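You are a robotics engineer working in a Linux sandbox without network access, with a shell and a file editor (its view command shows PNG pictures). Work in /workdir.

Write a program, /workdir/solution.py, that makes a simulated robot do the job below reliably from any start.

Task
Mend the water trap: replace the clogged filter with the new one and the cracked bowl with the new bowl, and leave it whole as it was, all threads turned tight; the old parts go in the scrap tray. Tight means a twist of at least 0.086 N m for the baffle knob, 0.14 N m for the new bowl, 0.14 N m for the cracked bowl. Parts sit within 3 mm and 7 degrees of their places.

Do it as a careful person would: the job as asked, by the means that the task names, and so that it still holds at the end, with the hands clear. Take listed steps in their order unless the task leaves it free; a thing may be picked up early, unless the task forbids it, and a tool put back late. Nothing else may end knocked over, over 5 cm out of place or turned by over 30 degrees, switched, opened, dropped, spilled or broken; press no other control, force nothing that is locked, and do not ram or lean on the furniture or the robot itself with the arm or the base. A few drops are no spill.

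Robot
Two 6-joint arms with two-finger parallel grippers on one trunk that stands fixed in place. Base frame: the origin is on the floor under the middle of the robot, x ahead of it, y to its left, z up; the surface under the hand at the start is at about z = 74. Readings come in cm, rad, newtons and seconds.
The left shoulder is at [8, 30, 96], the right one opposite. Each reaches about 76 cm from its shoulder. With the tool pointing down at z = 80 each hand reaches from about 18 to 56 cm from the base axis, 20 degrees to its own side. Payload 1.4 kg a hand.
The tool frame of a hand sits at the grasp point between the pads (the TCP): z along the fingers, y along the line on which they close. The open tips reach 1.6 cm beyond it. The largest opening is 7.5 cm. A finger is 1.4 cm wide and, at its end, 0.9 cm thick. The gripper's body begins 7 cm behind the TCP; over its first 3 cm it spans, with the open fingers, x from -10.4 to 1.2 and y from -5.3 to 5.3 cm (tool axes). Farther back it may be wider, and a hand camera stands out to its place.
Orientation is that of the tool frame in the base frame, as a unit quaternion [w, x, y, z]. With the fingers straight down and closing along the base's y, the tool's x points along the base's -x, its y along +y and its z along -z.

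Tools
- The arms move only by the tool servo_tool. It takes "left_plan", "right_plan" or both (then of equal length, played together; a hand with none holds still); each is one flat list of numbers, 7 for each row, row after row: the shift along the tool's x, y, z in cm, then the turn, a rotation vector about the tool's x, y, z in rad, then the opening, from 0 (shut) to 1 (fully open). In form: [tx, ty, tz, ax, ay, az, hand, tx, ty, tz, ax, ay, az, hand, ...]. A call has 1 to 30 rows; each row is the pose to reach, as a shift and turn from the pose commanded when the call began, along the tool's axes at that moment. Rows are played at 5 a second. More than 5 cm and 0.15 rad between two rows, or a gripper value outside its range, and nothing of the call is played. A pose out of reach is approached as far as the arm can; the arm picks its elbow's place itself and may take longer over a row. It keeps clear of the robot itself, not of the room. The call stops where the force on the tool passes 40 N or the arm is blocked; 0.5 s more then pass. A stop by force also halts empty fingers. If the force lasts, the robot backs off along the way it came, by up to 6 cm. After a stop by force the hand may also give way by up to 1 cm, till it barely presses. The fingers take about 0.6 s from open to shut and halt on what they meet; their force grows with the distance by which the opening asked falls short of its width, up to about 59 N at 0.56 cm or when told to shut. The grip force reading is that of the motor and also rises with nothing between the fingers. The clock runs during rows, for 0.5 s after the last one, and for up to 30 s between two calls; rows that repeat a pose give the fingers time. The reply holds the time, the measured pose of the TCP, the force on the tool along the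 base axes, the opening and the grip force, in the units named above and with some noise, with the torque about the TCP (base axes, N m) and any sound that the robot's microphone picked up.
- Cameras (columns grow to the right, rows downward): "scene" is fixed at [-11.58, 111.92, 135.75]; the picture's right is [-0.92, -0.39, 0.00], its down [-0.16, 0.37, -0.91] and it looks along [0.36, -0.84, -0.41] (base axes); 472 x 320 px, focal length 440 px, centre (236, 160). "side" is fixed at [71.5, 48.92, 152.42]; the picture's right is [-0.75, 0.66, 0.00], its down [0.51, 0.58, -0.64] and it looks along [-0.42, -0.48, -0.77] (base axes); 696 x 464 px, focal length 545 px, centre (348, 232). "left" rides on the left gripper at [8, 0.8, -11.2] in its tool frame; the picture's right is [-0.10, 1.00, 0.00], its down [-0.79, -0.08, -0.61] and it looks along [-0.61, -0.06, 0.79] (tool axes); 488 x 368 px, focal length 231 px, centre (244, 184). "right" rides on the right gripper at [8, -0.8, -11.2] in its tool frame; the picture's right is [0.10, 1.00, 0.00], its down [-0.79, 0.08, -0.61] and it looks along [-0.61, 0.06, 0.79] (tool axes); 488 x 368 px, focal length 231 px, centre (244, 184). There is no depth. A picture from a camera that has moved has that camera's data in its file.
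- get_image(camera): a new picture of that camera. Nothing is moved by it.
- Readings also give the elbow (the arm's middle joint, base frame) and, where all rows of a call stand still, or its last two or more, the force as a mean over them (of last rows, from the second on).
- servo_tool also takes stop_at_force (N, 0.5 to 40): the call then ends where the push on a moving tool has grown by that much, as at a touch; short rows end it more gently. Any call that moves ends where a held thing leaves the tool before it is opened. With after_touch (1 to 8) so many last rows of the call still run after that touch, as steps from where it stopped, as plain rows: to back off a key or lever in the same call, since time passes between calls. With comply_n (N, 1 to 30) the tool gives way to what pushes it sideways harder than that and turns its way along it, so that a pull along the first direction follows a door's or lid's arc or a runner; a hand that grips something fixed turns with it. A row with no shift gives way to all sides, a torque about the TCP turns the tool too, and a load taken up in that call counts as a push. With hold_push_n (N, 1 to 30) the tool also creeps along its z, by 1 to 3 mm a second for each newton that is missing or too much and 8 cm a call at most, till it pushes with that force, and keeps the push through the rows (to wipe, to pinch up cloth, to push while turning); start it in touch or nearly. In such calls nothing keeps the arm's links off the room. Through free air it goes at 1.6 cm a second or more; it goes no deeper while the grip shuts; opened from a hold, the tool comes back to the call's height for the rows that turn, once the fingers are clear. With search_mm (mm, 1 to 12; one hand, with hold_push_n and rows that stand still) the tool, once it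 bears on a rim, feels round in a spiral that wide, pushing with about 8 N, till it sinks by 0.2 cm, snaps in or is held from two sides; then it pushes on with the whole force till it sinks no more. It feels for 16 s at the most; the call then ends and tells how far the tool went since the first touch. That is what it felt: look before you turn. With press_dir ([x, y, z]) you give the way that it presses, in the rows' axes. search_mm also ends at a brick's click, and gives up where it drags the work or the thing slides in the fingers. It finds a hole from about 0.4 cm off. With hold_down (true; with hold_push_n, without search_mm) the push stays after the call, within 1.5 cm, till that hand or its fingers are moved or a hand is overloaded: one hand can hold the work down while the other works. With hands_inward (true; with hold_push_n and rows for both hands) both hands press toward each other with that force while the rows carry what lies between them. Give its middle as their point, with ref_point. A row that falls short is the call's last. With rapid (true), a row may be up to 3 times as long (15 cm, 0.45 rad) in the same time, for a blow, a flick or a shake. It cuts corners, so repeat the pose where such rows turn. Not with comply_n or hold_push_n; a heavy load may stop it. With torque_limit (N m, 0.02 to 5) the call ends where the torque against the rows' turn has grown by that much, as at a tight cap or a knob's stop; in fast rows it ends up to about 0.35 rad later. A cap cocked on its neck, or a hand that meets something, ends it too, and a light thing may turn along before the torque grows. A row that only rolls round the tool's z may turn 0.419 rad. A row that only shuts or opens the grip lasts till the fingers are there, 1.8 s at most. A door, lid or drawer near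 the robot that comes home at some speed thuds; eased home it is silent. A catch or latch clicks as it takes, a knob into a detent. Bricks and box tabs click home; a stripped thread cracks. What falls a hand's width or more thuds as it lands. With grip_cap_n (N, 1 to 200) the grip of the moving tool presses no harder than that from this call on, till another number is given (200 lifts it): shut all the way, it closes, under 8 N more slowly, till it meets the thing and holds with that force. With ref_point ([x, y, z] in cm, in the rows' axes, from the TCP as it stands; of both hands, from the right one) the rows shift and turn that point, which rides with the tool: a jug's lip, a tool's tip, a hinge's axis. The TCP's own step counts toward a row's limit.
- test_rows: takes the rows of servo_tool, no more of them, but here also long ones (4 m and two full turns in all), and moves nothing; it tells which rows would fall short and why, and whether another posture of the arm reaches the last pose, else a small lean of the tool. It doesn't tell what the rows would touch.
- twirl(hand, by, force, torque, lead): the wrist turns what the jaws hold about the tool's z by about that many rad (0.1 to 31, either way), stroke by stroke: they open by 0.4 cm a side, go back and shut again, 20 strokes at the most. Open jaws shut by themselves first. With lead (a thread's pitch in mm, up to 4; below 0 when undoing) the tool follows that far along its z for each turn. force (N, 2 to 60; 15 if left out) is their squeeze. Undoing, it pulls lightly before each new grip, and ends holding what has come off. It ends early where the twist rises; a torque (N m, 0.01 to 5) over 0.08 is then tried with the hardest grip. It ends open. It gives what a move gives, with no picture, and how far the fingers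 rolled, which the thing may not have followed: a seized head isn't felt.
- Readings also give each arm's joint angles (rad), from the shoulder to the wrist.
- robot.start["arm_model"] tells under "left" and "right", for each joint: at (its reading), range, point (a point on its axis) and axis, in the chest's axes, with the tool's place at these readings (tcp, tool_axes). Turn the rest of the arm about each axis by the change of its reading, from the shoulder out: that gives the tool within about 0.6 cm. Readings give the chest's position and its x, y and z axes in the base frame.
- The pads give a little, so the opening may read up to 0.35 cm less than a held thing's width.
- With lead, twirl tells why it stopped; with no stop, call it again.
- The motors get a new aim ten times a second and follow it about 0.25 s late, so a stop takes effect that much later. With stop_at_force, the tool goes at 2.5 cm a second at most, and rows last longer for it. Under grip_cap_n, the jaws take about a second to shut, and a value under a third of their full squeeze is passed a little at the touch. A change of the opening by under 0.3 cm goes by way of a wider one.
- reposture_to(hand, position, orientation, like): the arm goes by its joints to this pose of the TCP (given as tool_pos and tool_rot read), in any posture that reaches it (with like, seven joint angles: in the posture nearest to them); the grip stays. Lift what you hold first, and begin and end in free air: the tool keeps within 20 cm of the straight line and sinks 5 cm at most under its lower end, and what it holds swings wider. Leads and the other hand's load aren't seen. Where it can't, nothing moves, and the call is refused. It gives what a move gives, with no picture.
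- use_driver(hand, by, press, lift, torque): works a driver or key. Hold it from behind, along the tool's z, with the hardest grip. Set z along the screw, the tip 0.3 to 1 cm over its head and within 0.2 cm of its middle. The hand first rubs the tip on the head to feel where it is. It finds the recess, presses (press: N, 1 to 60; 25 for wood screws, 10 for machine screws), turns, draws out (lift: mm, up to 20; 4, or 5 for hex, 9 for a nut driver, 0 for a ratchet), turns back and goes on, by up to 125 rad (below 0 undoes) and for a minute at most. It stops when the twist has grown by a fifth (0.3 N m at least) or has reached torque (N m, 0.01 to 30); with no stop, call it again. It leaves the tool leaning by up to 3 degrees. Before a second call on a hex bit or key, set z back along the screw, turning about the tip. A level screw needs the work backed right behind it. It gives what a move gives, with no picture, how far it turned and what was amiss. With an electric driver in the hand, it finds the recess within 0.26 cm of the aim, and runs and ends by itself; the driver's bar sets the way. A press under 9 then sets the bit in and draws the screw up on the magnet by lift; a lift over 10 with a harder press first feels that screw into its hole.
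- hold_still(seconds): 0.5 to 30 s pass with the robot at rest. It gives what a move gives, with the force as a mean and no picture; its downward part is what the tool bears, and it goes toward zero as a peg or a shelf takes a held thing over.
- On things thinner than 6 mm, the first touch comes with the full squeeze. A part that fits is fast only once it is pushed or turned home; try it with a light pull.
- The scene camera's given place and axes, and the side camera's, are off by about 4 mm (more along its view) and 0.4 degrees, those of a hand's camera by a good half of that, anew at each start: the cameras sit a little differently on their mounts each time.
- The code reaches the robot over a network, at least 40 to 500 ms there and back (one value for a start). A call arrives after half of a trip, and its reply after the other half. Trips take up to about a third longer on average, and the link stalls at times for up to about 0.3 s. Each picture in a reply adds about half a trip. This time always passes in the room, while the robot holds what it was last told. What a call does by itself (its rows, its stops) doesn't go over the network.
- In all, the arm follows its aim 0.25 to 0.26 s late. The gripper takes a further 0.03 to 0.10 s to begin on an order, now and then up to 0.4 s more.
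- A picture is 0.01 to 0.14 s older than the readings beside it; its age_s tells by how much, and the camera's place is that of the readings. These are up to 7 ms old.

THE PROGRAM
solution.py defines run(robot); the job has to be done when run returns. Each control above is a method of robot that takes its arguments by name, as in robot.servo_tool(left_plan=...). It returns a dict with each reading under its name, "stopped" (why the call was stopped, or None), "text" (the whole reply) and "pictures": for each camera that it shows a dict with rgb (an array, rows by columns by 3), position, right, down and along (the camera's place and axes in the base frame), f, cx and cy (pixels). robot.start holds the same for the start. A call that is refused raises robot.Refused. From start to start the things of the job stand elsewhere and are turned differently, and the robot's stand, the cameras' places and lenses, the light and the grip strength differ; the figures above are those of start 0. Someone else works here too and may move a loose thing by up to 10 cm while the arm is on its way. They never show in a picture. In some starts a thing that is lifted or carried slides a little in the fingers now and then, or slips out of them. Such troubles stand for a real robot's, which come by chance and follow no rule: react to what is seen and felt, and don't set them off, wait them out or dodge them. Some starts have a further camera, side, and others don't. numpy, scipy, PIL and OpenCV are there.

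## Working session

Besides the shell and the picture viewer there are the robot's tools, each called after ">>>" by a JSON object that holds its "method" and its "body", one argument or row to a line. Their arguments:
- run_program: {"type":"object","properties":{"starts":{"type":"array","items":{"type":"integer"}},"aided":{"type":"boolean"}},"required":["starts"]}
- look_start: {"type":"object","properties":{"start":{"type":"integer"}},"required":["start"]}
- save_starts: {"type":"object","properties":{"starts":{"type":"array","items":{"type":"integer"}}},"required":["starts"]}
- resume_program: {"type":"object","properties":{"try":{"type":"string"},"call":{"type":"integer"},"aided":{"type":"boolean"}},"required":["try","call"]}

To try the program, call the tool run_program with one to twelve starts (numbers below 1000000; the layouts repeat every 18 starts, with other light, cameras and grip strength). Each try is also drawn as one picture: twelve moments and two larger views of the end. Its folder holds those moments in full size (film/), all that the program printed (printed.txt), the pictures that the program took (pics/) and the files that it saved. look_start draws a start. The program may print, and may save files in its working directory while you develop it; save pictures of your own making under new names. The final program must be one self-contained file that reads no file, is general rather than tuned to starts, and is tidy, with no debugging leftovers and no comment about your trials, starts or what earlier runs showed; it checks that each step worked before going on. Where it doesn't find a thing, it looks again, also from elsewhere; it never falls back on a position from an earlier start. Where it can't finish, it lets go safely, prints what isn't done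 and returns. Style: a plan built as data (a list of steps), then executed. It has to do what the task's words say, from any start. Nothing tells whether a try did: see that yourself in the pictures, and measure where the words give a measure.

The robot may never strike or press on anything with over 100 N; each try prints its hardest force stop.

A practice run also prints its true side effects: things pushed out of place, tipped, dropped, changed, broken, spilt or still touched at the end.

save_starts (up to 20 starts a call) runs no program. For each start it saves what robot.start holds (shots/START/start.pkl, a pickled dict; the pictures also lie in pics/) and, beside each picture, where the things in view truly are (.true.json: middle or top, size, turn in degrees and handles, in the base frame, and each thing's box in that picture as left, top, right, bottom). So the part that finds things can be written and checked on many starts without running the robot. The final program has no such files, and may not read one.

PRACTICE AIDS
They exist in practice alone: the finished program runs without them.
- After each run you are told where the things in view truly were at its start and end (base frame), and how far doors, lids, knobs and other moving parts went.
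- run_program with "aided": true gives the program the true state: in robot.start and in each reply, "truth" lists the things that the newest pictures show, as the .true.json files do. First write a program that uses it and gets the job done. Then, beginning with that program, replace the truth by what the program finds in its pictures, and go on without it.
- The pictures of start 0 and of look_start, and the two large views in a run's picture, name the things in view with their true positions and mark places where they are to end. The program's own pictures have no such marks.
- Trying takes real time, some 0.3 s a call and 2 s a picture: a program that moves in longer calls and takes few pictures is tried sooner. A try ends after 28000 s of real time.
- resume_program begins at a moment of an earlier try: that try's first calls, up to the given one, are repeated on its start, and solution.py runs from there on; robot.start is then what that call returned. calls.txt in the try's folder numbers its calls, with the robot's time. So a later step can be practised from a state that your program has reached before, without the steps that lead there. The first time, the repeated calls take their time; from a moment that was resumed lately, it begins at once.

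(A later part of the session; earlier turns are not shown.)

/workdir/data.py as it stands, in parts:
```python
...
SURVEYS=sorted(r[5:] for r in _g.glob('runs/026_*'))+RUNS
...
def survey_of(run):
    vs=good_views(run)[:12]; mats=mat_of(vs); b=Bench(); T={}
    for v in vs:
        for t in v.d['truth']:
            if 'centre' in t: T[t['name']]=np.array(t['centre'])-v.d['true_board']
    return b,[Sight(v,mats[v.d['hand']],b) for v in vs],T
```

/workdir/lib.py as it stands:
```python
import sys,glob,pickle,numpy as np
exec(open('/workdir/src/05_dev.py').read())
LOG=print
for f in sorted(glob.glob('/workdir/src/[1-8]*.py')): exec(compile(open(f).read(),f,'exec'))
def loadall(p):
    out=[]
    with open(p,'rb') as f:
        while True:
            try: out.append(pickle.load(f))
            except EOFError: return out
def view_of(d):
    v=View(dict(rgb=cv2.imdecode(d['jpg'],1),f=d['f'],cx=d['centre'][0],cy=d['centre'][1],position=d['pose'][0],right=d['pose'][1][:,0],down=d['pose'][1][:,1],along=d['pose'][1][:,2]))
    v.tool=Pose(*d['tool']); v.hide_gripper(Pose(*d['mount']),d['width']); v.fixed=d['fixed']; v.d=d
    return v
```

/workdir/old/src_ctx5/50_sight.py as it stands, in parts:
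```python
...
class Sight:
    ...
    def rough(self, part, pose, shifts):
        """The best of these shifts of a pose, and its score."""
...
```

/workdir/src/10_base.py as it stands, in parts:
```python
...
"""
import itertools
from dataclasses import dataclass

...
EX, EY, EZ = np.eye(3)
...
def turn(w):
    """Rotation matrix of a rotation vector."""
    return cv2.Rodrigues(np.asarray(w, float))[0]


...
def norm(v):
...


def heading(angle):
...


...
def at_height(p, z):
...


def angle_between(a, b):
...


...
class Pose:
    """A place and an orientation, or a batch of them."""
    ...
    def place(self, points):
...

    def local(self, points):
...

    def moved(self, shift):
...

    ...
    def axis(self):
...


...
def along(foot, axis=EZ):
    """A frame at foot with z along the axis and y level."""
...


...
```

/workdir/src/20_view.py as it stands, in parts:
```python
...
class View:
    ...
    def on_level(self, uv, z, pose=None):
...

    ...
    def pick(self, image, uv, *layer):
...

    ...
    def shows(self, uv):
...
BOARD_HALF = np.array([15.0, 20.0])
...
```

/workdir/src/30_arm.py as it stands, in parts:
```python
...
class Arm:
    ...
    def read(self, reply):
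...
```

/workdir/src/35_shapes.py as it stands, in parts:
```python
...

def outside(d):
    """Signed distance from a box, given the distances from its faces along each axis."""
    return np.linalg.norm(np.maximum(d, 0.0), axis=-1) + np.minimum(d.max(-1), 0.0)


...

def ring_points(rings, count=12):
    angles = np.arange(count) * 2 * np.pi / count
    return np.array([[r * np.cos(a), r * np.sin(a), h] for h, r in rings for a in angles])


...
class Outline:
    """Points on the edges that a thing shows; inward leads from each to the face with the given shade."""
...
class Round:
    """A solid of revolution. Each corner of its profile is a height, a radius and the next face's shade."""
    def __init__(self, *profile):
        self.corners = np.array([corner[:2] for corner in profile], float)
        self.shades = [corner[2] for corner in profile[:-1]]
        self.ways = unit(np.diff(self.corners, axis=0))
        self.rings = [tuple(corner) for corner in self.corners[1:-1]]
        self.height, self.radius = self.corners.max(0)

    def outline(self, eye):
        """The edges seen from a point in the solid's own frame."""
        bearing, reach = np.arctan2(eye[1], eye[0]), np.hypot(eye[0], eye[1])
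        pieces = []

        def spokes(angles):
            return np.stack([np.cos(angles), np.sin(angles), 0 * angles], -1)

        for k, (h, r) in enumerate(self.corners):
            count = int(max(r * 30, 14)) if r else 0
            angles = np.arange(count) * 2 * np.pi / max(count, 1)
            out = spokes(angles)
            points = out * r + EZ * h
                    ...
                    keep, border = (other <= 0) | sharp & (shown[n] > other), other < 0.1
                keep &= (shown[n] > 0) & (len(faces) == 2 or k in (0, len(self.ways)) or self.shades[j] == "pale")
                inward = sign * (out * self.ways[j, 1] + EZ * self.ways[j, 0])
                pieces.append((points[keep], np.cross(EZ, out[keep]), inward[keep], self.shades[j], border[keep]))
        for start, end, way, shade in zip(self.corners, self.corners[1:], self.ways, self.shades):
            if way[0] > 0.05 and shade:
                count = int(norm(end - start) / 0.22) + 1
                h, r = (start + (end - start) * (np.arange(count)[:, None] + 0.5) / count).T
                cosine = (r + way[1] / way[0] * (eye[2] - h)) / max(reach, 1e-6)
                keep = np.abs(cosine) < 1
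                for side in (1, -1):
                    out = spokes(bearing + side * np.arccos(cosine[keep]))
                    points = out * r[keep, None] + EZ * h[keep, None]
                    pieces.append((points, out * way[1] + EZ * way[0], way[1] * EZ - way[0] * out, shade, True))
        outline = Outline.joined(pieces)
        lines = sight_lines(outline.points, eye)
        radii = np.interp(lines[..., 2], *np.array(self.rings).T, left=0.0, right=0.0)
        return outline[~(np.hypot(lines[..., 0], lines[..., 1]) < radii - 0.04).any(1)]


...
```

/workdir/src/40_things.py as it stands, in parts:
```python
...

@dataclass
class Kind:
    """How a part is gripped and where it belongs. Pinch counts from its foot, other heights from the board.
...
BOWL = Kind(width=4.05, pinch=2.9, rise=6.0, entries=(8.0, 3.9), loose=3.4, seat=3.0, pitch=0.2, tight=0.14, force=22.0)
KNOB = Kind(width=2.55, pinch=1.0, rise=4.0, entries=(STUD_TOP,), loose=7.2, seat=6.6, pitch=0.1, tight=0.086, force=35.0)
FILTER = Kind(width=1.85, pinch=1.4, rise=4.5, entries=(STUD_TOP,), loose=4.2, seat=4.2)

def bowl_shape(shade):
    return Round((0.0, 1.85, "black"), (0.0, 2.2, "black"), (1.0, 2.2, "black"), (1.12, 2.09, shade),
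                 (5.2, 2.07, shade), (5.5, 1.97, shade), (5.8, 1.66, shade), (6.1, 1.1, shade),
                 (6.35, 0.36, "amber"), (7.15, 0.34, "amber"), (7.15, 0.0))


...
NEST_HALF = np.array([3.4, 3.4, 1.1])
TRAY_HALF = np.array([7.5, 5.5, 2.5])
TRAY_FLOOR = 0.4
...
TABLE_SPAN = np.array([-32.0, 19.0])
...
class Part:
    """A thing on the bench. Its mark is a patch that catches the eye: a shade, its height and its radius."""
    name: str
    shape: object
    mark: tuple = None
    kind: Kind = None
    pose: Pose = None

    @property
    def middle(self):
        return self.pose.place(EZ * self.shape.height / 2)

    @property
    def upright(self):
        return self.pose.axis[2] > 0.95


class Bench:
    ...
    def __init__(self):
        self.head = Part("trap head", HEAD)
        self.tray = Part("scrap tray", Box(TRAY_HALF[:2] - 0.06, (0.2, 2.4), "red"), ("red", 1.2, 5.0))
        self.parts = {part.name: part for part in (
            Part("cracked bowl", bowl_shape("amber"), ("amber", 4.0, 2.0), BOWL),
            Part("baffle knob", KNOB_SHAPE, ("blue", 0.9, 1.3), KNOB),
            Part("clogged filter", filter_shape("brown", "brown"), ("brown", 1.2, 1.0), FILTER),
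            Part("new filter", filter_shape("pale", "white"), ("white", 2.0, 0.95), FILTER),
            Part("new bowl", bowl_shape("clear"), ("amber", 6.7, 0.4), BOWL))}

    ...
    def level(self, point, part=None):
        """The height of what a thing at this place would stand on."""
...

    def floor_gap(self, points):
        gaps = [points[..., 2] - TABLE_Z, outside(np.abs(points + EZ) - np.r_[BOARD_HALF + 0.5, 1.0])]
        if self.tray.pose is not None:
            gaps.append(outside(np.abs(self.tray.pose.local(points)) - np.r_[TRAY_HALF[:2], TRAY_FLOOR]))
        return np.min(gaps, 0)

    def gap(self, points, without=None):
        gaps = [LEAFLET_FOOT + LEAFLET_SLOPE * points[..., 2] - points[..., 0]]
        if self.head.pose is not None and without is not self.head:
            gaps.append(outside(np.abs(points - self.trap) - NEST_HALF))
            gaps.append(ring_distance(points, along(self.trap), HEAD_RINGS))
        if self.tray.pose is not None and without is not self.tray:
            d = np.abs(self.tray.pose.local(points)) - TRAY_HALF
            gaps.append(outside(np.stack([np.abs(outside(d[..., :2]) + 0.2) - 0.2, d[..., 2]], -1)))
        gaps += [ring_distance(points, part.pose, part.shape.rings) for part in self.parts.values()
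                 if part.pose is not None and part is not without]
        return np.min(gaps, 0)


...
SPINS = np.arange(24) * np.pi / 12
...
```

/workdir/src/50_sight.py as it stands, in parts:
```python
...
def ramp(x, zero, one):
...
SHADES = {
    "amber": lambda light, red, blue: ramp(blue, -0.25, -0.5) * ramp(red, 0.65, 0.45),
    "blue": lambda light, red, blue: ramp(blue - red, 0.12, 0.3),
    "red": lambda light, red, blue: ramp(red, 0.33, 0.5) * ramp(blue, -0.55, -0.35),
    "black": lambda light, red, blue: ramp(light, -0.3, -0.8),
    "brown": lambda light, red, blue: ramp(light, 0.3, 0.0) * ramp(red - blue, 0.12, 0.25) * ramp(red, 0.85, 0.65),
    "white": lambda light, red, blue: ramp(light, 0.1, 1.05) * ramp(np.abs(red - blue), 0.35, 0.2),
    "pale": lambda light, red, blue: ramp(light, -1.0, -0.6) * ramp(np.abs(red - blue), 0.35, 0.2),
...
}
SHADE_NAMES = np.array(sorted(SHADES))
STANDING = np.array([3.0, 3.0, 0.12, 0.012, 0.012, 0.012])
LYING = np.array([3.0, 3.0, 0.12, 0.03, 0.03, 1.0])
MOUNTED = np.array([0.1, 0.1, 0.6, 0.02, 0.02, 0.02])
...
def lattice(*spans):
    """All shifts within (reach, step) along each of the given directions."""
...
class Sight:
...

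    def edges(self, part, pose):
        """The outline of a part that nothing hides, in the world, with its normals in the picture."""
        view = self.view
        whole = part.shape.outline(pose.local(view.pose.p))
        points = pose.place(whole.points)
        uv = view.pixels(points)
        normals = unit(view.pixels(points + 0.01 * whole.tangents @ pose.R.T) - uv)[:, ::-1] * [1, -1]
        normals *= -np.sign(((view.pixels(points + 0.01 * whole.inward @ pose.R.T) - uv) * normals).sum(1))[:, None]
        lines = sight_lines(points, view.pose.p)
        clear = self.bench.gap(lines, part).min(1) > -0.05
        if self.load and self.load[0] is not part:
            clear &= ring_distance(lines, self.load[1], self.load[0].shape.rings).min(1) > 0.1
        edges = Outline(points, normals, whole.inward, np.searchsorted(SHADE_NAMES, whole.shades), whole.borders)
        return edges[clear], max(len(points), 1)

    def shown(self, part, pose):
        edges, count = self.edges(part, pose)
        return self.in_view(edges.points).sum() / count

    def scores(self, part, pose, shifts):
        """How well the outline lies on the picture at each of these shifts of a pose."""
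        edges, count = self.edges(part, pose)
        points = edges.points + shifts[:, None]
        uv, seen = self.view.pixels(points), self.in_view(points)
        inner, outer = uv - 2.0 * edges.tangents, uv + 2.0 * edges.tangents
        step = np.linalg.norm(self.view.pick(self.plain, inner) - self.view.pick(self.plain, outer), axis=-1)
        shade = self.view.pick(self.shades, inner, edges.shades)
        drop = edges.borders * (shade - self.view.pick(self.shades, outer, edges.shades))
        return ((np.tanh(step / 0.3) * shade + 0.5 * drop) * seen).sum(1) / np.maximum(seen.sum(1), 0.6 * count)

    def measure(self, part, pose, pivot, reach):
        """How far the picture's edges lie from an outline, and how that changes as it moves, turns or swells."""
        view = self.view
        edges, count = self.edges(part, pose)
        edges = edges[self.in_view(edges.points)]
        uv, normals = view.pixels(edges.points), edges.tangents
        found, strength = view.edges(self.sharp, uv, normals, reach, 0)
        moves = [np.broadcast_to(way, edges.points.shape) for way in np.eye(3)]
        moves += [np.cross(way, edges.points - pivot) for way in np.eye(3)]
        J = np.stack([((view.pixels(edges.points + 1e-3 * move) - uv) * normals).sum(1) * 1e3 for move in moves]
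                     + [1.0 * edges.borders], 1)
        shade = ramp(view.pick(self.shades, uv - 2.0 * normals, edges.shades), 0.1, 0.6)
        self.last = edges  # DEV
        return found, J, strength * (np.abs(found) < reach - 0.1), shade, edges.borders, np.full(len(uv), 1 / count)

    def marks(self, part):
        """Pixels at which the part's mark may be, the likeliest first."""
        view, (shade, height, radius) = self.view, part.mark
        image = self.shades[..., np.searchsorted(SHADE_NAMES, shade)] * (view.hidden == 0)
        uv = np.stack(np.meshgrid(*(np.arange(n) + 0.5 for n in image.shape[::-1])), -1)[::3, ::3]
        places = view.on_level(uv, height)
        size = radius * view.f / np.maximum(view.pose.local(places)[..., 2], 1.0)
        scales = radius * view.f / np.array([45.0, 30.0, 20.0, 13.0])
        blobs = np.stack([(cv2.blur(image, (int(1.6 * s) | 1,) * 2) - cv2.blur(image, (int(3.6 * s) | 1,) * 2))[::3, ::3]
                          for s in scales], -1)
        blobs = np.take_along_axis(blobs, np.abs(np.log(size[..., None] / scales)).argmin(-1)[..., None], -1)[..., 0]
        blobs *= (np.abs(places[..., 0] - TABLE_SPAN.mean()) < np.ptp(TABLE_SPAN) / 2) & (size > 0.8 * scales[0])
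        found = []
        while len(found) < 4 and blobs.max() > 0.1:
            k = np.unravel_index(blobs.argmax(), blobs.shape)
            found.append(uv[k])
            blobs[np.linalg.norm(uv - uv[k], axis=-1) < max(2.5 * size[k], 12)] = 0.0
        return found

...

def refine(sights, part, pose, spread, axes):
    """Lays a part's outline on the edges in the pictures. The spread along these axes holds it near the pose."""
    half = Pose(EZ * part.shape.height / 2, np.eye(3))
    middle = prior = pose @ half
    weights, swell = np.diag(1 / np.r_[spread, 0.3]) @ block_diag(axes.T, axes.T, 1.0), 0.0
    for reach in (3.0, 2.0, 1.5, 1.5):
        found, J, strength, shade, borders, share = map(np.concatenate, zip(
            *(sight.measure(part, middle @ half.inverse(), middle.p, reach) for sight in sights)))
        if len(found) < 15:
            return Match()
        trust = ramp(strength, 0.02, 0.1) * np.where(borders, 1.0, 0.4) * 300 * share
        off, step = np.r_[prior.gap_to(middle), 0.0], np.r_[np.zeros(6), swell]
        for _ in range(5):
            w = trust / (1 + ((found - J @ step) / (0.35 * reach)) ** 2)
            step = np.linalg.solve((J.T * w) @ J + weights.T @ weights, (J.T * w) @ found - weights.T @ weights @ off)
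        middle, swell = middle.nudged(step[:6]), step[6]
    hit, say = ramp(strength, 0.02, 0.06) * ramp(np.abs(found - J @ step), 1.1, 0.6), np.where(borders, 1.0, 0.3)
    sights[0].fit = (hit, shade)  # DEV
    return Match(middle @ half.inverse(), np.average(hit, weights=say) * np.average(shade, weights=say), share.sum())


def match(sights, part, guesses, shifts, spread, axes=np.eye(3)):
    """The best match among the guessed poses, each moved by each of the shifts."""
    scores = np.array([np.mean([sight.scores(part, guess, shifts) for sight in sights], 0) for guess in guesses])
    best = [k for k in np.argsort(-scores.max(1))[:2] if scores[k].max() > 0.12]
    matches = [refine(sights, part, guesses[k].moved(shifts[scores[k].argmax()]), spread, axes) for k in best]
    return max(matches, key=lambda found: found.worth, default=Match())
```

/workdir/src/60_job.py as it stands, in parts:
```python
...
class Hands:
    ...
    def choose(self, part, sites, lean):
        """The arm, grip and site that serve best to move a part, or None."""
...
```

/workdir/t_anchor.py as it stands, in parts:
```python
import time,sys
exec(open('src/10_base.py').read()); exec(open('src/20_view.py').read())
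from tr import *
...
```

View /workdir/view/a.png

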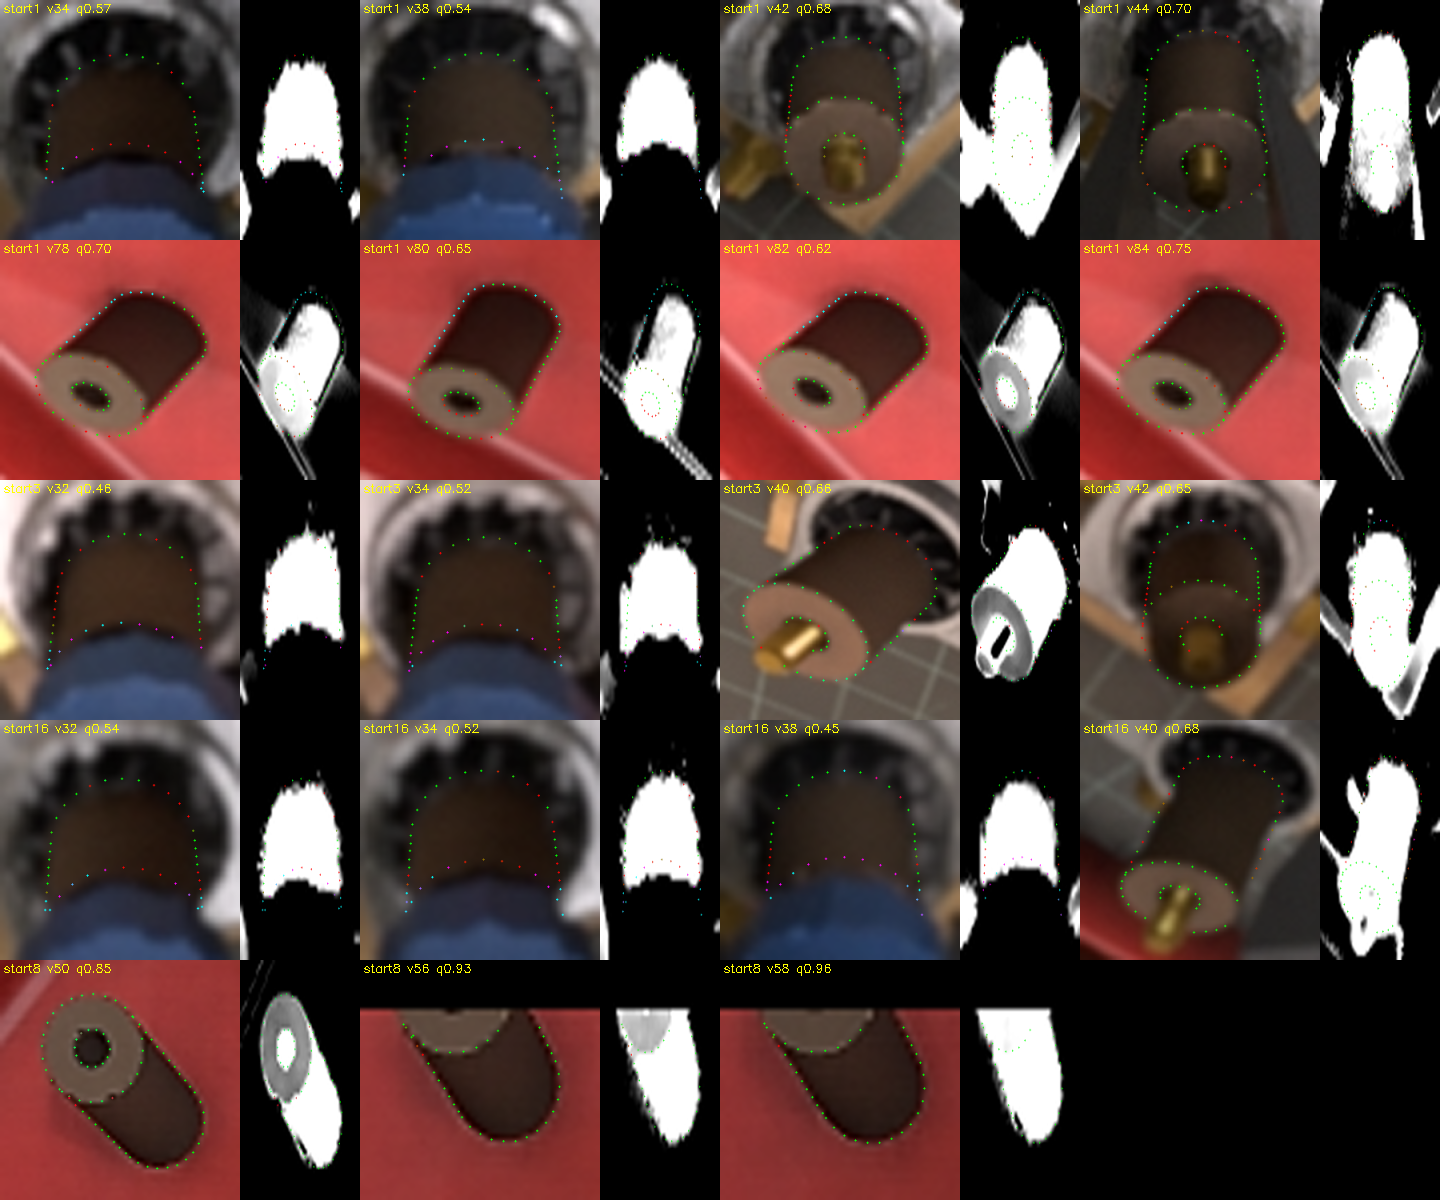

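```bash
cd /workdir; python3 - <<'E'
s=open('src/40_things.py').read()
s=s.replace('''def bowl_shape(shade):
    return Round((0.0, 1.85, "black"), (0.0, 2.2, "black"), (1.0, 2.2, "black"), (1.12, 2.09, shade),
                 (5.2, 2.07, shade), (5.5, 1.97, shade), (5.8, 1.66, shade), (6.1, 1.1, shade),''','''def bowl_shape(wall, dome):
    return Round((0.0, 1.85, "black"), (0.0, 2.2, "black"), (1.0, 2.2, "black"), (1.12, 2.09, wall),
                 (5.2, 2.07, wall), (5.5, 1.97, dome), (5.8, 1.66, dome), (6.1, 1.1, dome),''')
s=s.replace('''    """A thing on the bench. Its mark is a patch that catches the eye: a shade, its height and its radius."""
    name: str
    shape: object
    mark: tuple = None''','''    """A thing on the bench. Each mark catches the eye: a shade, its height and its radius (below 0 for a hole)."""
    name: str
    shape: object
    marks: list = None''')
s=s.replace('("red", 1.2, 5.0))','[("red", 1.2, 5.0)])')
s=s.replace('bowl_shape("amber"), ("amber", 4.0, 2.0), BOWL','bowl_shape("smoky", "amber"), [("amber", 5.0, 2.0)], BOWL')
s=s.replace('("blue", 0.9, 1.3), KNOB','[("blue", 0.9, 1.3)], KNOB').replace('("brown", 1.2, 1.0), FILTER','[("brown", 1.2, 1.0)], FILTER')
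s=s.replace('("white", 2.0, 0.95), FILTER','[("white", 2.4, -0.4), ("white", 1.5, 0.9)], FILTER')
s=s.replace('bowl_shape("clear"), ("amber", 6.7, 0.4), BOWL','bowl_shape("clear", "clear"), [("amber", 6.7, 0.4), ("black", 0.5, 1.8)], BOWL')
open('src/40_things.py','w').write(s)

s=open('src/50_sight.py').read()
s=s.replace('''ramp(light, 0.3, 0.0) * ramp(red - blue, 0.12, 0.25) * ramp(red, 0.85, 0.65),''','''ramp(light, 0.5, 0.1) * ramp(red - blue, 0.06, 0.2) * ramp(red, 0.85, 0.65),
    "smoky": lambda light, red, blue: ramp(red - blue, -0.05, 0.12) * ramp(red, 0.75, 0.55),''')
s=s.replace("ramp(light, 0.1, 1.05)","ramp(light, 0.1, 1.3)")
a=s.index("    def marks(self, part):"); b=s.index("def refine(")
s=s[:a]+'''    def spots(self, shade, height, radius):
        """Pixels at which a mark may be, the likeliest first."""
        view = self.view
        image = self.shades[..., np.searchsorted(SHADE_NAMES, shade)]
        uv = np.stack(np.meshgrid(*(np.arange(n) + 0.5 for n in image.shape[::-1])), -1)[::2, ::2]
        places = view.on_level(uv, height)
        size = abs(radius) * view.f / np.maximum(view.pose.local(places)[..., 2], 1.0)
        scales = abs(radius) * view.f / np.array([45.0, 30.0, 20.0, 13.0])
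        if radius < 0:
            filled = [cv2.morphologyEx(image, cv2.MORPH_CLOSE, np.ones((int(3 * s) | 1,) * 2, np.uint8)) for s in scales]
            blobs = [cv2.blur((full - image) * full, (3, 3)) for full in filled]
        else:
            image = image * (view.hidden == 0)
            blobs = [cv2.blur(image, (int(1.6 * s) | 1,) * 2) - cv2.blur(image, (int(3.6 * s) | 1,) * 2) for s in scales]
        blobs = np.choose(np.abs(np.log(size[..., None] / scales)).argmin(-1), [blob[::2, ::2] for blob in blobs])
        blobs *= (TABLE_SPAN[0] < places[..., 0]) & (places[..., 0] < TABLE_SPAN[1]) & (size > 0.8 * scales[0]) & view.shows(uv)
        found = []
        while len(found) < 4 and blobs.max() > 0.06:
            k = np.unravel_index(blobs.argmax(), blobs.shape)
            found.append(uv[k])
            blobs[np.linalg.norm(uv - uv[k], axis=-1) < max(2.5 * size[k], 12)] = 0.0
        return found

    def find(self, part, lying):
        """Matches for a part that stands or lies anywhere in the view."""
        view, bench, matches = self.view, self.bench, []
        for shade, height, radius in part.marks:
            above = part.shape.radius if lying else height
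            for uv in self.spots(shade, above, radius):
                floor = bench.level(view.on_level(uv, above), part)
                at = view.on_level(uv, floor + above)
                if lying:
                    guesses = [along(at - heading(angle) * height, heading(angle)) for angle in SPINS[::2]]
                else:
                    guesses = [Pose(at_height(at, floor), turn(EZ * angle)) for angle in SPINS[:1 if part.kind else 12]]
                shifts = around(0.3 + 0.4 * abs(radius), 0.15 if part.kind else 0.4)
                matches.append(match([self], part, guesses, shifts, STANDING if part.kind and not lying else LYING))
        return [found for found in matches if found.worth > 0.2]

    def recheck(self, part, pose, reach):
        """The match for a part within reach of a pose."""
        loose = not part.kind or pose.axis[2] < 0.95
        return match([self], part, [pose], around(reach, 0.13), LYING if loose else STANDING)


'''+s[b:]
s=s.replace('''@dataclass
class Match''','''def around(reach, step):
    return lattice((EX, reach, step), (EY, reach, step))


@dataclass
class Match''')
s+='''

def support(sights, part, pose):
    """How much these sights speak for or against a part near a pose, and the pose that the best one gives."""
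    votes = []
    for sight in sights:
        weight = ramp(sight.shown(part, pose), 0.3, 0.8) * min(25.0 / norm(pose.p - sight.view.pose.p), 1.0) ** 2
        if weight > 0.1:
            found = sight.recheck(part, pose, 0.5 if sight.view.fixed else 0.9)
            votes.append((weight * (found.quality - part.enough), found.pose or pose))
    return sum(vote for vote, _ in votes), max(votes, key=lambda vote: vote[0], default=(0.0, pose))[1]


def best_place(sights, part):
    """The pose for a part that these sights speak for the most, and how much they do."""
    best = (0.0, None)
    for lying in (False, True):
        poses = []
        for found in sorted((m for sight in sights for m in sight.find(part, lying)), key=lambda m: -m.worth):
            if len(poses) < 6 and all(norm(found.pose.p - pose.p) > 0.6 for pose in poses):
                poses.append(found.pose)
        best = max([best] + [support(sights, part, pose) for pose in poses], key=lambda vote: vote[0])
        best_place.all = [(round(support(sights, part, pose)[0], 2), lying, pose) for pose in poses] + (best_place.all if lying else [])  # DEV
        if not part.kind:
            break
    return best
'''
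open('src/50_sight.py','w').write(s)
s=open('src/40_things.py').read()
s=s.replace("    pose: Pose = None\n\n    @property\n    def middle","    pose: Pose = None\n    enough: float = 0.4\n\n    @property\n    def middle")
open('src/40_things.py','w').write(s)
E
cat > t21.py <<'E'
from data import *
import time
names=sys.argv[1].split(',')
for run in SURVEYS[int(sys.argv[2])::int(sys.argv[3])]:
    b,S,T=survey_of(run); out=[]
    for n in names:
        p=b.tray if 'tray' in n else b.parts[n]; t0=time.time()
        sup,pose=best_place(S,p); p.pose=pose
        if n=='cracked bowl': b.head.pose=along(at_height(pose.p,0))
        def err(pose): return norm((pose.place(EZ*p.shape.height/2)-T[p.name])[:2])
        L=sorted(best_place.all,key=lambda x:-x[0])
        bad=[x for x in L if err(x[2])>0.9 or x[1]!=(run[9:] in ('6','24') and n=='new bowl')]
        print('%-8s %-13s'%(run[4:],n),'sup %.2f err %.2f'%(sup,err(pose) if pose else 9),'bad',*['%.2f/%d/%s'%(g[0],g[1],np.round(g[2].p[:2]).astype(int)) for g in bad[:2]],'%.0fs'%(time.time()-t0),flush=True)
E
(for i in 0 1; do OMP_NUM_THREADS=1 timeout 570 python3 t21.py "cracked bowl,scrap tray,new bowl,new filter" $i 2 > /tmp/a$i.txt 2>&1 & done; wait); cat /tmp/a0.txt /tmp/a1.txt | sort -k2,3 -s
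```

```text
start0   cracked bowl  sup 0.67 err 0.01 bad -0.57/0/[-6  0] -0.62/0/[-6  4] 31s
start2   cracked bowl  sup 0.70 err 0.01 bad -0.76/0/[-8 -7] -0.89/1/[-5 -1] 26s
start0   new bowl      sup 0.19 err 0.02 bad -0.43/0/[-3  0] -0.51/1/[-8 -7] 87s
start2   new bowl      sup 1.30 err 0.04 bad -0.19/0/[2 2] -0.27/1/[-6  4] 93s
start0   new filter    sup 0.35 err 0.15 bad 0.13/1/[-14  18] 0.13/1/[-14  16] 39s
start2   new filter    sup 0.51 err 0.14 bad 0.07/1/[-16  -5] 0.05/1/[-14  16] 38s
start0   scrap tray    sup 2.44 err 0.13 bad 1.51/0/[ -6 -13] 1.44/0/[ -3 -13] 11s
start2   scrap tray    sup 1.23 err 0.10 bad 0.41/0/[ -3 -13] 0.18/0/[ -8 -13] 8s
start11  cracked bowl  sup 0.91 err 0.07 bad -0.58/0/[-5  3] -0.67/1/[-6 -4] 31s
start22  cracked bowl  sup 0.90 err 0.05 bad -0.59/0/[-6  1] -1.46/1/[-5  6] 39s
start32  cracked bowl  sup 0.90 err 0.02 bad -0.93/1/[-5 -4] -1.01/1/[-6 -1] 29s
start10  cracked bowl  sup 1.05 err 0.04 bad -0.47/1/[1 3] -0.47/1/[4 2] 39s
start24  cracked bowl  sup 1.36 err 0.07 bad -0.59/0/[-6  3] -1.09/1/[-3  7] 48s
start11  new bowl      sup 0.41 err 0.03 bad -0.31/0/[-7  4] -0.43/0/[-5 18] 90s
start22  new bowl      sup 0.47 err 0.08 bad 0.03/1/[-24  19] -0.02/0/[-4  0] 90s
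start10  new bowl      sup 0.49 err 0.05 bad -0.09/1/[-29   5] -0.12/0/[-3 -2] 92s
start24  new bowl      sup 0.37 err 0.08 bad -0.12/1/[-28  -5] -0.29/1/[-25 -21] 86s
start11  new filter    sup 2.15 err 0.07 bad 0.29/1/[-11  13] 0.27/1/[6 1] 45s
start22  new filter    sup 2.67 err 0.04 bad 0.03/0/[-8 -1] -0.05/1/[ 1 -9] 47s
start10  new filter    sup 1.48 err 0.11 bad 0.47/1/[ 5 17] 0.26/1/[ 6 19] 53s
start24  new filter    sup 2.51 err 0.08 bad 0.04/1/[-12   8] -0.09/0/[-30  29] 45s
start11  scrap tray    sup 1.86 err 0.21 bad 1.48/0/[ -6 -13] 0.70/0/[ -3 -13] 8s
start22  scrap tray    sup 1.61 err 0.16 bad 0.13/0/[4 4] 0.05/0/[9 7] 11s
start10  scrap tray    sup 1.55 err 0.26 bad 1.45/0/[ -3 -13] 0.69/0/[ -6 -13] 10s
start24  scrap tray    sup 2.02 err 0.30 bad 0.87/0/[ -7 -13] 0.43/0/[ -7 -13] 12s
```

```bash
cd /workdir; cat > t24.py <<'E'
from data import *
import cProfile,pstats
b,S,T=survey_of('026_start2')
b.head.pose=along([-5,1.5,0]); b.parts['cracked bowl'].pose=along([-5,1.5,3]); b.tray.pose=Pose(np.array([-4.5,-13,0]),np.eye(3))
cProfile.run("best_place(S[:4],b.parts['new bowl'])",'/tmp/p'); pstats.Stats('/tmp/p').sort_stats('cumtime').print_stats(22)
E
OMP_NUM_THREADS=1 python3 t24.py | tail -30 | cut -c1-150
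```

```text
         5478723 function calls (5436687 primitive calls) in 29.466 seconds

   Ordered by: cumulative time
   List reduced from 245 to 22 due to restriction <22>

   ncalls  tottime  percall  cumtime  percall filename:lineno(function)
        1    0.000    0.000   29.469   29.469 {built-in method builtins.exec}
        1    0.000    0.000   29.469   29.469 <string>:1(<module>)
        1    0.000    0.000   29.469   29.469 /workdir/src/50_sight.py:202(best_place)
      112    0.020    0.000   26.847    0.240 /workdir/src/50_sight.py:183(match)
      977    0.231    0.000   20.376    0.021 /workdir/src/50_sight.py:72(edges)
63014/20978    0.081    0.000   20.195    0.001 {built-in method builtins.sorted}
       25    0.006    0.000   20.165    0.807 /workdir/src/50_sight.py:207(<genexpr>)
        8    0.008    0.001   20.159    2.520 /workdir/src/50_sight.py:140(find)
      409    0.492    0.001   13.597    0.033 /workdir/src/50_sight.py:91(scores)
      122    0.231    0.002   13.183    0.108 /workdir/src/50_sight.py:162(refine)
      976    0.008    0.000   12.395    0.013 /workdir/src/50_sight.py:169(<genexpr>)
      488    0.143    0.000   12.360    0.025 /workdir/src/50_sight.py:102(measure)
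      977    3.650    0.004   12.196    0.012 /workdir/src/35_shapes.py:57(outline)
       20    0.003    0.000    9.302    0.465 /workdir/src/50_sight.py:191(support)
       58    0.001    0.000    7.421    0.128 /workdir/src/50_sight.py:156(recheck)
      977    0.240    0.000    7.307    0.007 /workdir/src/40_things.py:105(gap)
    92713    5.592    0.000    5.592    0.000 {method 'reduce' of 'numpy.ufunc' objects}
     1954    0.701    0.000    5.568    0.003 /workdir/src/35_shapes.py:10(ring_distance)
    15632    0.610    0.000    5.128    0.000 /workdir/src/35_shapes.py:5(outside)
      977    0.020    0.000    3.222    0.003 /workdir/src/35_shapes.py:34(joined)
     5862    0.561    0.000    3.200    0.001 /workdir/src/35_shapes.py:36(<genexpr>)
```

```bash
cd /workdir; python3 - <<'E'
s=open('src/10_base.py').read()
s=s.replace("import itertools\n","import functools\nimport itertools\n")
open('src/10_base.py','w').write(s)

s=open('src/35_shapes.py').read()
a=s.index("def outside(d):"); b=s.index("def ring_points")
s=s[:a]+'''def outside(*gaps):
    """Signed distance from a box, given the distances from its faces along each axis."""
    return np.sqrt(sum(np.maximum(gap, 0.0) ** 2 for gap in gaps)) + np.minimum(functools.reduce(np.maximum, gaps), 0.0)


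def box_distance(points, half):
    return outside(*(np.abs(points[..., k]) - reach for k, reach in enumerate(half)))


def ring_distance(points, pose, rings):
    """Signed distance from a stack of discs, each as wide as the wider of the two rings that bound it."""
    y = pose.local(points)
    r, h = np.hypot(y[..., 0], y[..., 1]), y[..., 2]
    gap = outside(r - max(radius for _, radius in rings), np.maximum(rings[0][0] - h, h - rings[-1][0]))
    near = gap < 2.0
    if near.any():
        r, h = r[near], h[near]
        gap[near] = np.min([outside(r - max(r0, r1), np.maximum(h0 - h, h - h1))
                            for (h0, r0), (h1, r1) in zip(rings, rings[1:]) if h1 > h0], 0)
    return gap


'''+s[b:]
s=s.replace('''        self.height, self.radius = self.corners.max(0)

    def outline(self, eye):
        """The edges seen from a point in the solid's own frame."""
        bearing, reach = np.arctan2(eye[1], eye[0]), np.hypot(eye[0], eye[1])
        pieces = []
''','''        self.height, self.radius = self.corners.max(0)

    def outline(self, eye):
        """The edges seen from a point in the solid's own frame."""
        way = eye - EZ * self.height / 2
        seen = self.seen_from(round(angle_between(way, EZ) * 20) / 20, np.exp(round(np.log(norm(way)) * 8) / 8))
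        R = turn(EZ * np.arctan2(eye[1], eye[0])).T
        return Outline(seen.points @ R, seen.tangents @ R, seen.inward @ R, seen.shades, seen.borders)

    @functools.lru_cache(maxsize=None)
    def seen_from(self, slant, distance):
        eye = distance * np.array([np.sin(slant), 0.0, np.cos(slant)]) + EZ * self.height / 2
        pieces = []
''')
s=s.replace("/ max(reach, 1e-6)","/ max(eye[0], 1e-6)").replace("spokes(bearing + side *","spokes(side *")
open('src/35_shapes.py','w').write(s)

s=open('src/40_things.py').read()
s=s.replace("outside(np.abs(points + EZ) - np.r_[BOARD_HALF + 0.5, 1.0])","box_distance(points + EZ, np.r_[BOARD_HALF + 0.5, 1.0])")
s=s.replace("outside(np.abs(self.tray.pose.local(points)) - np.r_[TRAY_HALF[:2], TRAY_FLOOR])","box_distance(self.tray.pose.local(points), np.r_[TRAY_HALF[:2], TRAY_FLOOR])")
s=s.replace("outside(np.abs(points - self.trap) - NEST_HALF)","box_distance(points - self.trap, NEST_HALF)")
s=s.replace('''            d = np.abs(self.tray.pose.local(points)) - TRAY_HALF
            gaps.append(outside(np.stack([np.abs(outside(d[..., :2]) + 0.2) - 0.2, d[..., 2]], -1)))''','''            y = self.tray.pose.local(points)
            gaps.append(outside(np.abs(box_distance(y, TRAY_HALF[:2]) + 0.2) - 0.2, y[..., 2] - TRAY_HALF[2]))''')
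s=s.replace('''    """A thing on the bench. Each mark catches the eye: a shade, its height and its radius (below 0 for a hole)."""
    name: str
    shape: object
    marks: list = None''','''    """A thing on the bench, seen where a match has enough quality.

    Each of its marks catches the eye: a shade, its height and its radius (below 0 for a hole).
    """
    name: str
    shape: object
    enough: float
    marks: list = None''').replace("    enough: float = 0.4\n","")
s=s.replace('HEAD)','HEAD, 0.35)').replace('"red"), [','"red"), 0.55, [').replace('"amber"), [("amber", 5.0','"amber"), 0.38, [("amber", 5.0')
s=s.replace('KNOB_SHAPE, [','KNOB_SHAPE, 0.45, [').replace('"brown"), [','"brown"), 0.42, [').replace('"white"), [','"white"), 0.55, [')
s=s.replace('"clear"), [("amber", 6.7, 0.4), ("black", 0.5, 1.8)], BOWL','"clear"), 0.38, [("amber", 6.7, 0.4), ("black", 0.5, 1.8)], BOWL')
open('src/40_things.py','w').write(s)

s=open('src/50_sight.py').read()
s=s.replace('''SHADE_NAMES = np.array(sorted(SHADES))
''','''SHADE_NAMES = np.array(sorted(SHADES))
RARE_SHADES = np.isin(SHADE_NAMES, ["red", "blue"])
''')
s=s.replace('''        shade = ramp(view.pick(self.shades, uv - 2.0 * normals, edges.shades), 0.1, 0.6)
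''','''        inner, outer = (ramp(view.pick(self.shades, uv + way * normals, edges.shades), 0.1, 0.6) for way in (-2.0, 3.5))
        shade = inner * (1 - outer * edges.borders * RARE_SHADES[edges.shades])
''')
s=s.replace('''        edges, count = self.edges(part, pose)
        points = edges.points + shifts[:, None]
''','''        edges, count = self.edges(part, pose, 2)
        points = edges.points + shifts[:, None]
''')
s=s.replace("def edges(self, part, pose):","def edges(self, part, pose, every=1):").replace("whole = part.shape.outline(pose.local(view.pose.p))","whole = part.shape.outline(pose.local(view.pose.p))[::every]")
s=s.replace("edges, count = self.edges(part, pose)\n        return self.in_view","edges, count = self.edges(part, pose, 4)\n        return self.in_view")
s=s.replace('''        step = np.linalg.norm(self.view.pick(self.plain, inner) - self.view.pick(self.plain, outer), axis=-1)
''','''        step = np.sqrt((self.view.pick(self.plain, inner) - self.view.pick(self.plain, outer)) ** 2 @ np.ones(3))
''')
a=s.index("    def find(self, part, lying):"); b=s.index("    def recheck(")
s=s[:a]+'''    def rough(self, part, guesses, shifts):
        """The best of the guessed poses, each moved by each of the shifts, and its score."""
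        scores = np.array([self.scores(part, guess, shifts) for guess in guesses])
        guess, shift = np.unravel_index(scores.argmax(), scores.shape)
        return guesses[guess].moved(shifts[shift]), scores.max()

    def proposals(self, part, lying):
        """Rough poses for a part that stands or lies anywhere in the view, with their scores."""
        view, bench = self.view, self.bench
        for shade, height, radius in part.marks:
            above = part.shape.radius if lying else height
            for uv in self.spots(shade, above, radius):
                floor = bench.level(view.on_level(uv, above), part)
                at = view.on_level(uv, floor + above)
                if lying:
                    guesses = [along(at - heading(angle) * height, heading(angle)) for angle in SPINS[::2]]
                else:
                    guesses = [Pose(at_height(at, floor), turn(EZ * angle)) for angle in SPINS[:1 if part.kind else 12]]
                yield self.rough(part, guesses, around(0.3 + 0.45 * abs(radius), 0.18 if part.kind else 0.4))

'''+s[b:]
a=s.index("    def recheck("); b=s.index("def refine(")
s=s[:a]+'''    def match(self, part, guesses, shifts, spread, axes=np.eye(3)):
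        pose, score = self.rough(part, guesses, shifts)
        return refine([self], part, pose, spread, axes) if score > 0.1 else Match()

    def recheck(self, part, pose, reach):
        """The match for a part that rests within reach of a pose."""
        loose = not part.kind or pose.axis[2] < 0.95
        rest = pose.moved(EZ * self.bench.drop(part, pose))
        return self.match(part, [rest], around(reach, 0.14), LYING if loose else STANDING)


'''+s[b:]
a=s.index("def match(sights"); b=s.index("def support(")
s=s[:a]+s[b:]
s=s.replace("def refine(sights, part, pose, spread, axes):","def refine(sights, part, pose, spread, axes=np.eye(3)):")
a=s.index("def best_place(")
s=s[:a]+'''def best_place(sights, part):
    """How much these sights speak for the likeliest place of a part, and its pose there."""
    best = (0.0, None)
    best_place.all = []  # DEV
    for lying in (False, True):
        proposals = [(score, pose, sight) for sight in sights for pose, score in sight.proposals(part, lying)]
        matches = [sight.recheck(part, pose, 0.15) for _, pose, sight in sorted(proposals, key=lambda p: -p[0])[:16]]
        poses = []
        for found in sorted(matches, key=lambda found: -found.worth):
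            if found.worth > 0.7 * part.enough and all(norm(found.pose.p - pose.p) > 0.6 for pose in poses):
                poses.append(found.pose)
        votes = [support(sights, part, pose) for pose in poses[:5]]
        best_place.all += [(v[0], lying, v[1]) for v in votes]  # DEV
        best = max([best] + votes, key=lambda vote: vote[0])
        if best[0] > 0.25 or not part.kind:
            break
    return best
'''
open('src/50_sight.py','w').write(s)
s=open('src/40_things.py').read()
s=s.replace('''    def floor_gap(self, points):''','''    def drop(self, part, pose):
        """The height by which a part with this pose has to move to rest on what is under it."""
        middle = pose.place(EZ * part.shape.height / 2)
        lowest = middle[2] - (part.shape.height / 2 if abs(pose.axis[2]) > 0.7 else part.shape.radius - 0.04)
        return self.level(middle, part) - lowest

    def floor_gap(self, points):''')
open('src/40_things.py','w').write(s)
E
(for i in 0 1; do OMP_NUM_THREADS=1 timeout 570 python3 t21.py "cracked bowl,scrap tray,new bowl,new filter" $i 2 > /tmp/a$i.txt 2>&1 & done; wait); cat /tmp/a0.txt /tmp/a1.txt | sort -k2,3 -s | awk '{printf "%s %s %s %s %s %s %s%s%s %s | ", $1,$3,$5,$7,$9,$10,$11,"","",$NF; if (NR%2==0) print ""}'
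```

```text
start0 bowl 0.76 0.01 -0.79/0/[-4 5] -0.86/0/[-7 2s | start6 bowl 1.60 0.11 -0.94/0/[-8 -1] -1.00/0/[-7 3s | 
start8 bowl 1.29 0.12 -1.70/0/[-5 -4] -1.94/0/[-8 2s | start3 bowl 1.12 0.03 -1.10/0/[-5 -1] -1.45/0/[-6 2s | 
start7 bowl 1.12 0.04 -1.05/0/[-7 4] -1.49/0/[-5 2s | start2 bowl 0.77 0.02 -0.96/0/[-6 -2] -1.20/0/[-3 2s | 
start5 bowl 1.20 0.03 -1.76/0/[-5 -4] 2s 2s | start9 bowl 0.61 0.04 -1.09/0/[-3 -2] -1.34/0/[-4 2s | 
start1 bowl 0.92 0.02 -0.70/0/[-6 5] -1.22/0/[-4 3s | start4 bowl 1.06 0.03 -1.23/0/[-5 -1] -1.45/0/[-6 3s | 
start1 bowl 0.92 0.02 -0.71/0/[-7 5] -1.21/0/[-5 3s | start0 bowl 0.21 0.02 -0.32/1/[-7 -7] -0.33/1/[-7 17s | 
start6 bowl 0.65 0.11 -0.18/1/[-28 6] -0.23/1/[-27 13s | start8 bowl 0.80 0.05 -0.30/0/[0 1] -1.16/0/[ 4s | 
start3 bowl 0.76 0.12 2s   2s | start7 bowl 1.55 0.03 -0.10/0/[ 4 68] 3s | 
start2 bowl 1.38 0.04 3s   3s | start5 bowl 0.75 0.01 3s   3s | 
start9 bowl 1.55 0.03 -0.58/0/[-3 -2] 3s 3s | start1 bowl 1.03 0.02 3s   3s | 
start4 bowl 0.44 0.07 -0.09/0/[-24 -39] -0.23/0/[-23 3s | start1 bowl 1.05 0.02 -1.44/0/[ 1 -6] 4s | 
start0 filter 0.29 0.14 2s   2s | start6 filter 1.43 0.04 2s   2s | 
start8 filter 1.93 0.07 3s   3s | start3 filter 1.61 0.01 2s   2s | 
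start7 filter 1.08 0.07 2s   2s | start2 filter 0.32 0.10 -0.16/0/[-14 12] -0.17/0/[-14 3s | 
start5 filter 0.66 0.12 -0.49/0/[ 16 -13] 3s | start9 filter 1.93 0.06 2s   2s | 
start1 filter 0.44 0.05 -0.09/0/[-14 10] -0.11/0/[-14 3s | start4 filter 1.82 0.04 2s   2s | 
start1 filter 0.41 0.07 2s   2s | start0 tray 1.12 0.16 -0.07/0/[ -6 -13] 3s | 
start6 tray 1.26 0.05 -1.52/0/[ -3 -15] 3s | start8 tray 1.15 0.19 -0.51/0/[ -5 -13] 3s | 
start3 tray 1.29 0.17 2s   2s | start7 tray 1.28 0.15 -0.42/0/[ -6 -13] 2s | 
start2 tray 0.75 0.14 -0.49/0/[ -6 -11] 4s | start5 tray 1.75 0.19 3s   3s | 
start9 tray 0.76 0.25 -0.42/0/[ -7 -13] 2s | start1 tray 1.57 0.09 -0.61/0/[ -8 -13] 4s | 
start4 tray 1.23 0.15 -0.79/0/[4 4] 3s 3s | start1 tray 1.71 0.09 -0.56/0/[ -8 -13] 4s | 
start11 bowl 1.00 0.03 -0.78/0/[-6 5] -1.40/0/[-3 2s | start22 bowl 1.01 0.02 -1.73/0/[-5 -4] -1.95/0/[-8 2s | 
start32 bowl 0.94 0.01 -1.02/0/[-7 5] -1.13/0/[-3 3s | start35 bowl 1.48 0.01 -1.02/0/[-6 -1] -1.10/0/[-8 3s | 
start16 bowl 0.80 0.05 -0.74/0/[-5 3] 2s 2s | start10 bowl 1.13 0.07 -0.84/0/[-6 0] -0.92/0/[-8 3s | 
start24 bowl 1.41 0.09 -1.06/0/[-9 0] -1.35/0/[-8 3s | start33 bowl 0.50 0.06 -0.79/0/[-7 -2] -1.20/0/[-3 2s | 
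start13 bowl 0.86 0.00 -1.40/0/[-7 -2] -1.74/0/[-4 3s | start11 bowl 0.45 0.02 -0.97/0/[ 5 -10] 3s | 
start22 bowl 0.52 0.08 -0.64/0/[-4 -3] 4s 4s | start32 bowl 0.61 0.02 -0.16/0/[-6 -1] -0.29/0/[-6 3s | 
start35 bowl 1.21 0.04 -0.55/0/[-4 -3] 4s 4s | start16 bowl 0.71 0.03 3s   3s | 
start10 bowl 0.56 0.05 -0.14/0/[-3 -1] 3s 3s | start24 bowl 0.45 0.08 -0.28/1/[-25 -20] -0.32/0/[-14 16s | 
start33 bowl 1.05 0.01 3s   3s | start13 bowl 0.12 0.19 -0.34/1/[-12 -10] -0.55/0/[-6 15s | 
start11 filter 1.37 0.06 2s   2s | start22 filter 1.77 0.02 3s   3s | 
start32 filter 0.51 0.06 -0.21/0/[-14 15] -0.36/0/[-14 3s | start35 filter 1.21 0.05 -1.08/0/[-14 12] 3s 3s | 
start16 filter 0.47 0.05 -0.49/0/[-14 15] 2s 2s | start10 filter 1.02 0.09 -0.60/0/[ 0 19] 3s | 
start24 filter 1.68 0.06 2s   2s | start33 filter 1.47 0.05 2s   2s | 
start13 filter 1.00 0.02 -0.38/0/[-14 15] -0.53/0/[-14 2s | start11 tray 0.97 0.13 -0.39/0/[ -6 -13] 4s | 
start22 tray 1.08 0.15 3s   3s | start32 tray 1.53 0.23 -0.18/0/[ -6 -13] 4s | 
start35 tray 1.49 0.11 3s   3s | start16 tray 1.18 0.07 -0.66/0/[ -3 -13] 4s | 
start10 tray 0.84 0.25 -0.79/0/[ -6 -15] 3s | start24 tray 1.20 0.29 -0.57/0/[ -5 -13] 4s | 
start33 tray 0.79 0.13 -0.75/0/[ -3 -15] 2s | start13 tray 1.63 0.20 -1.60/0/[ -6 -15] 4s | 
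```

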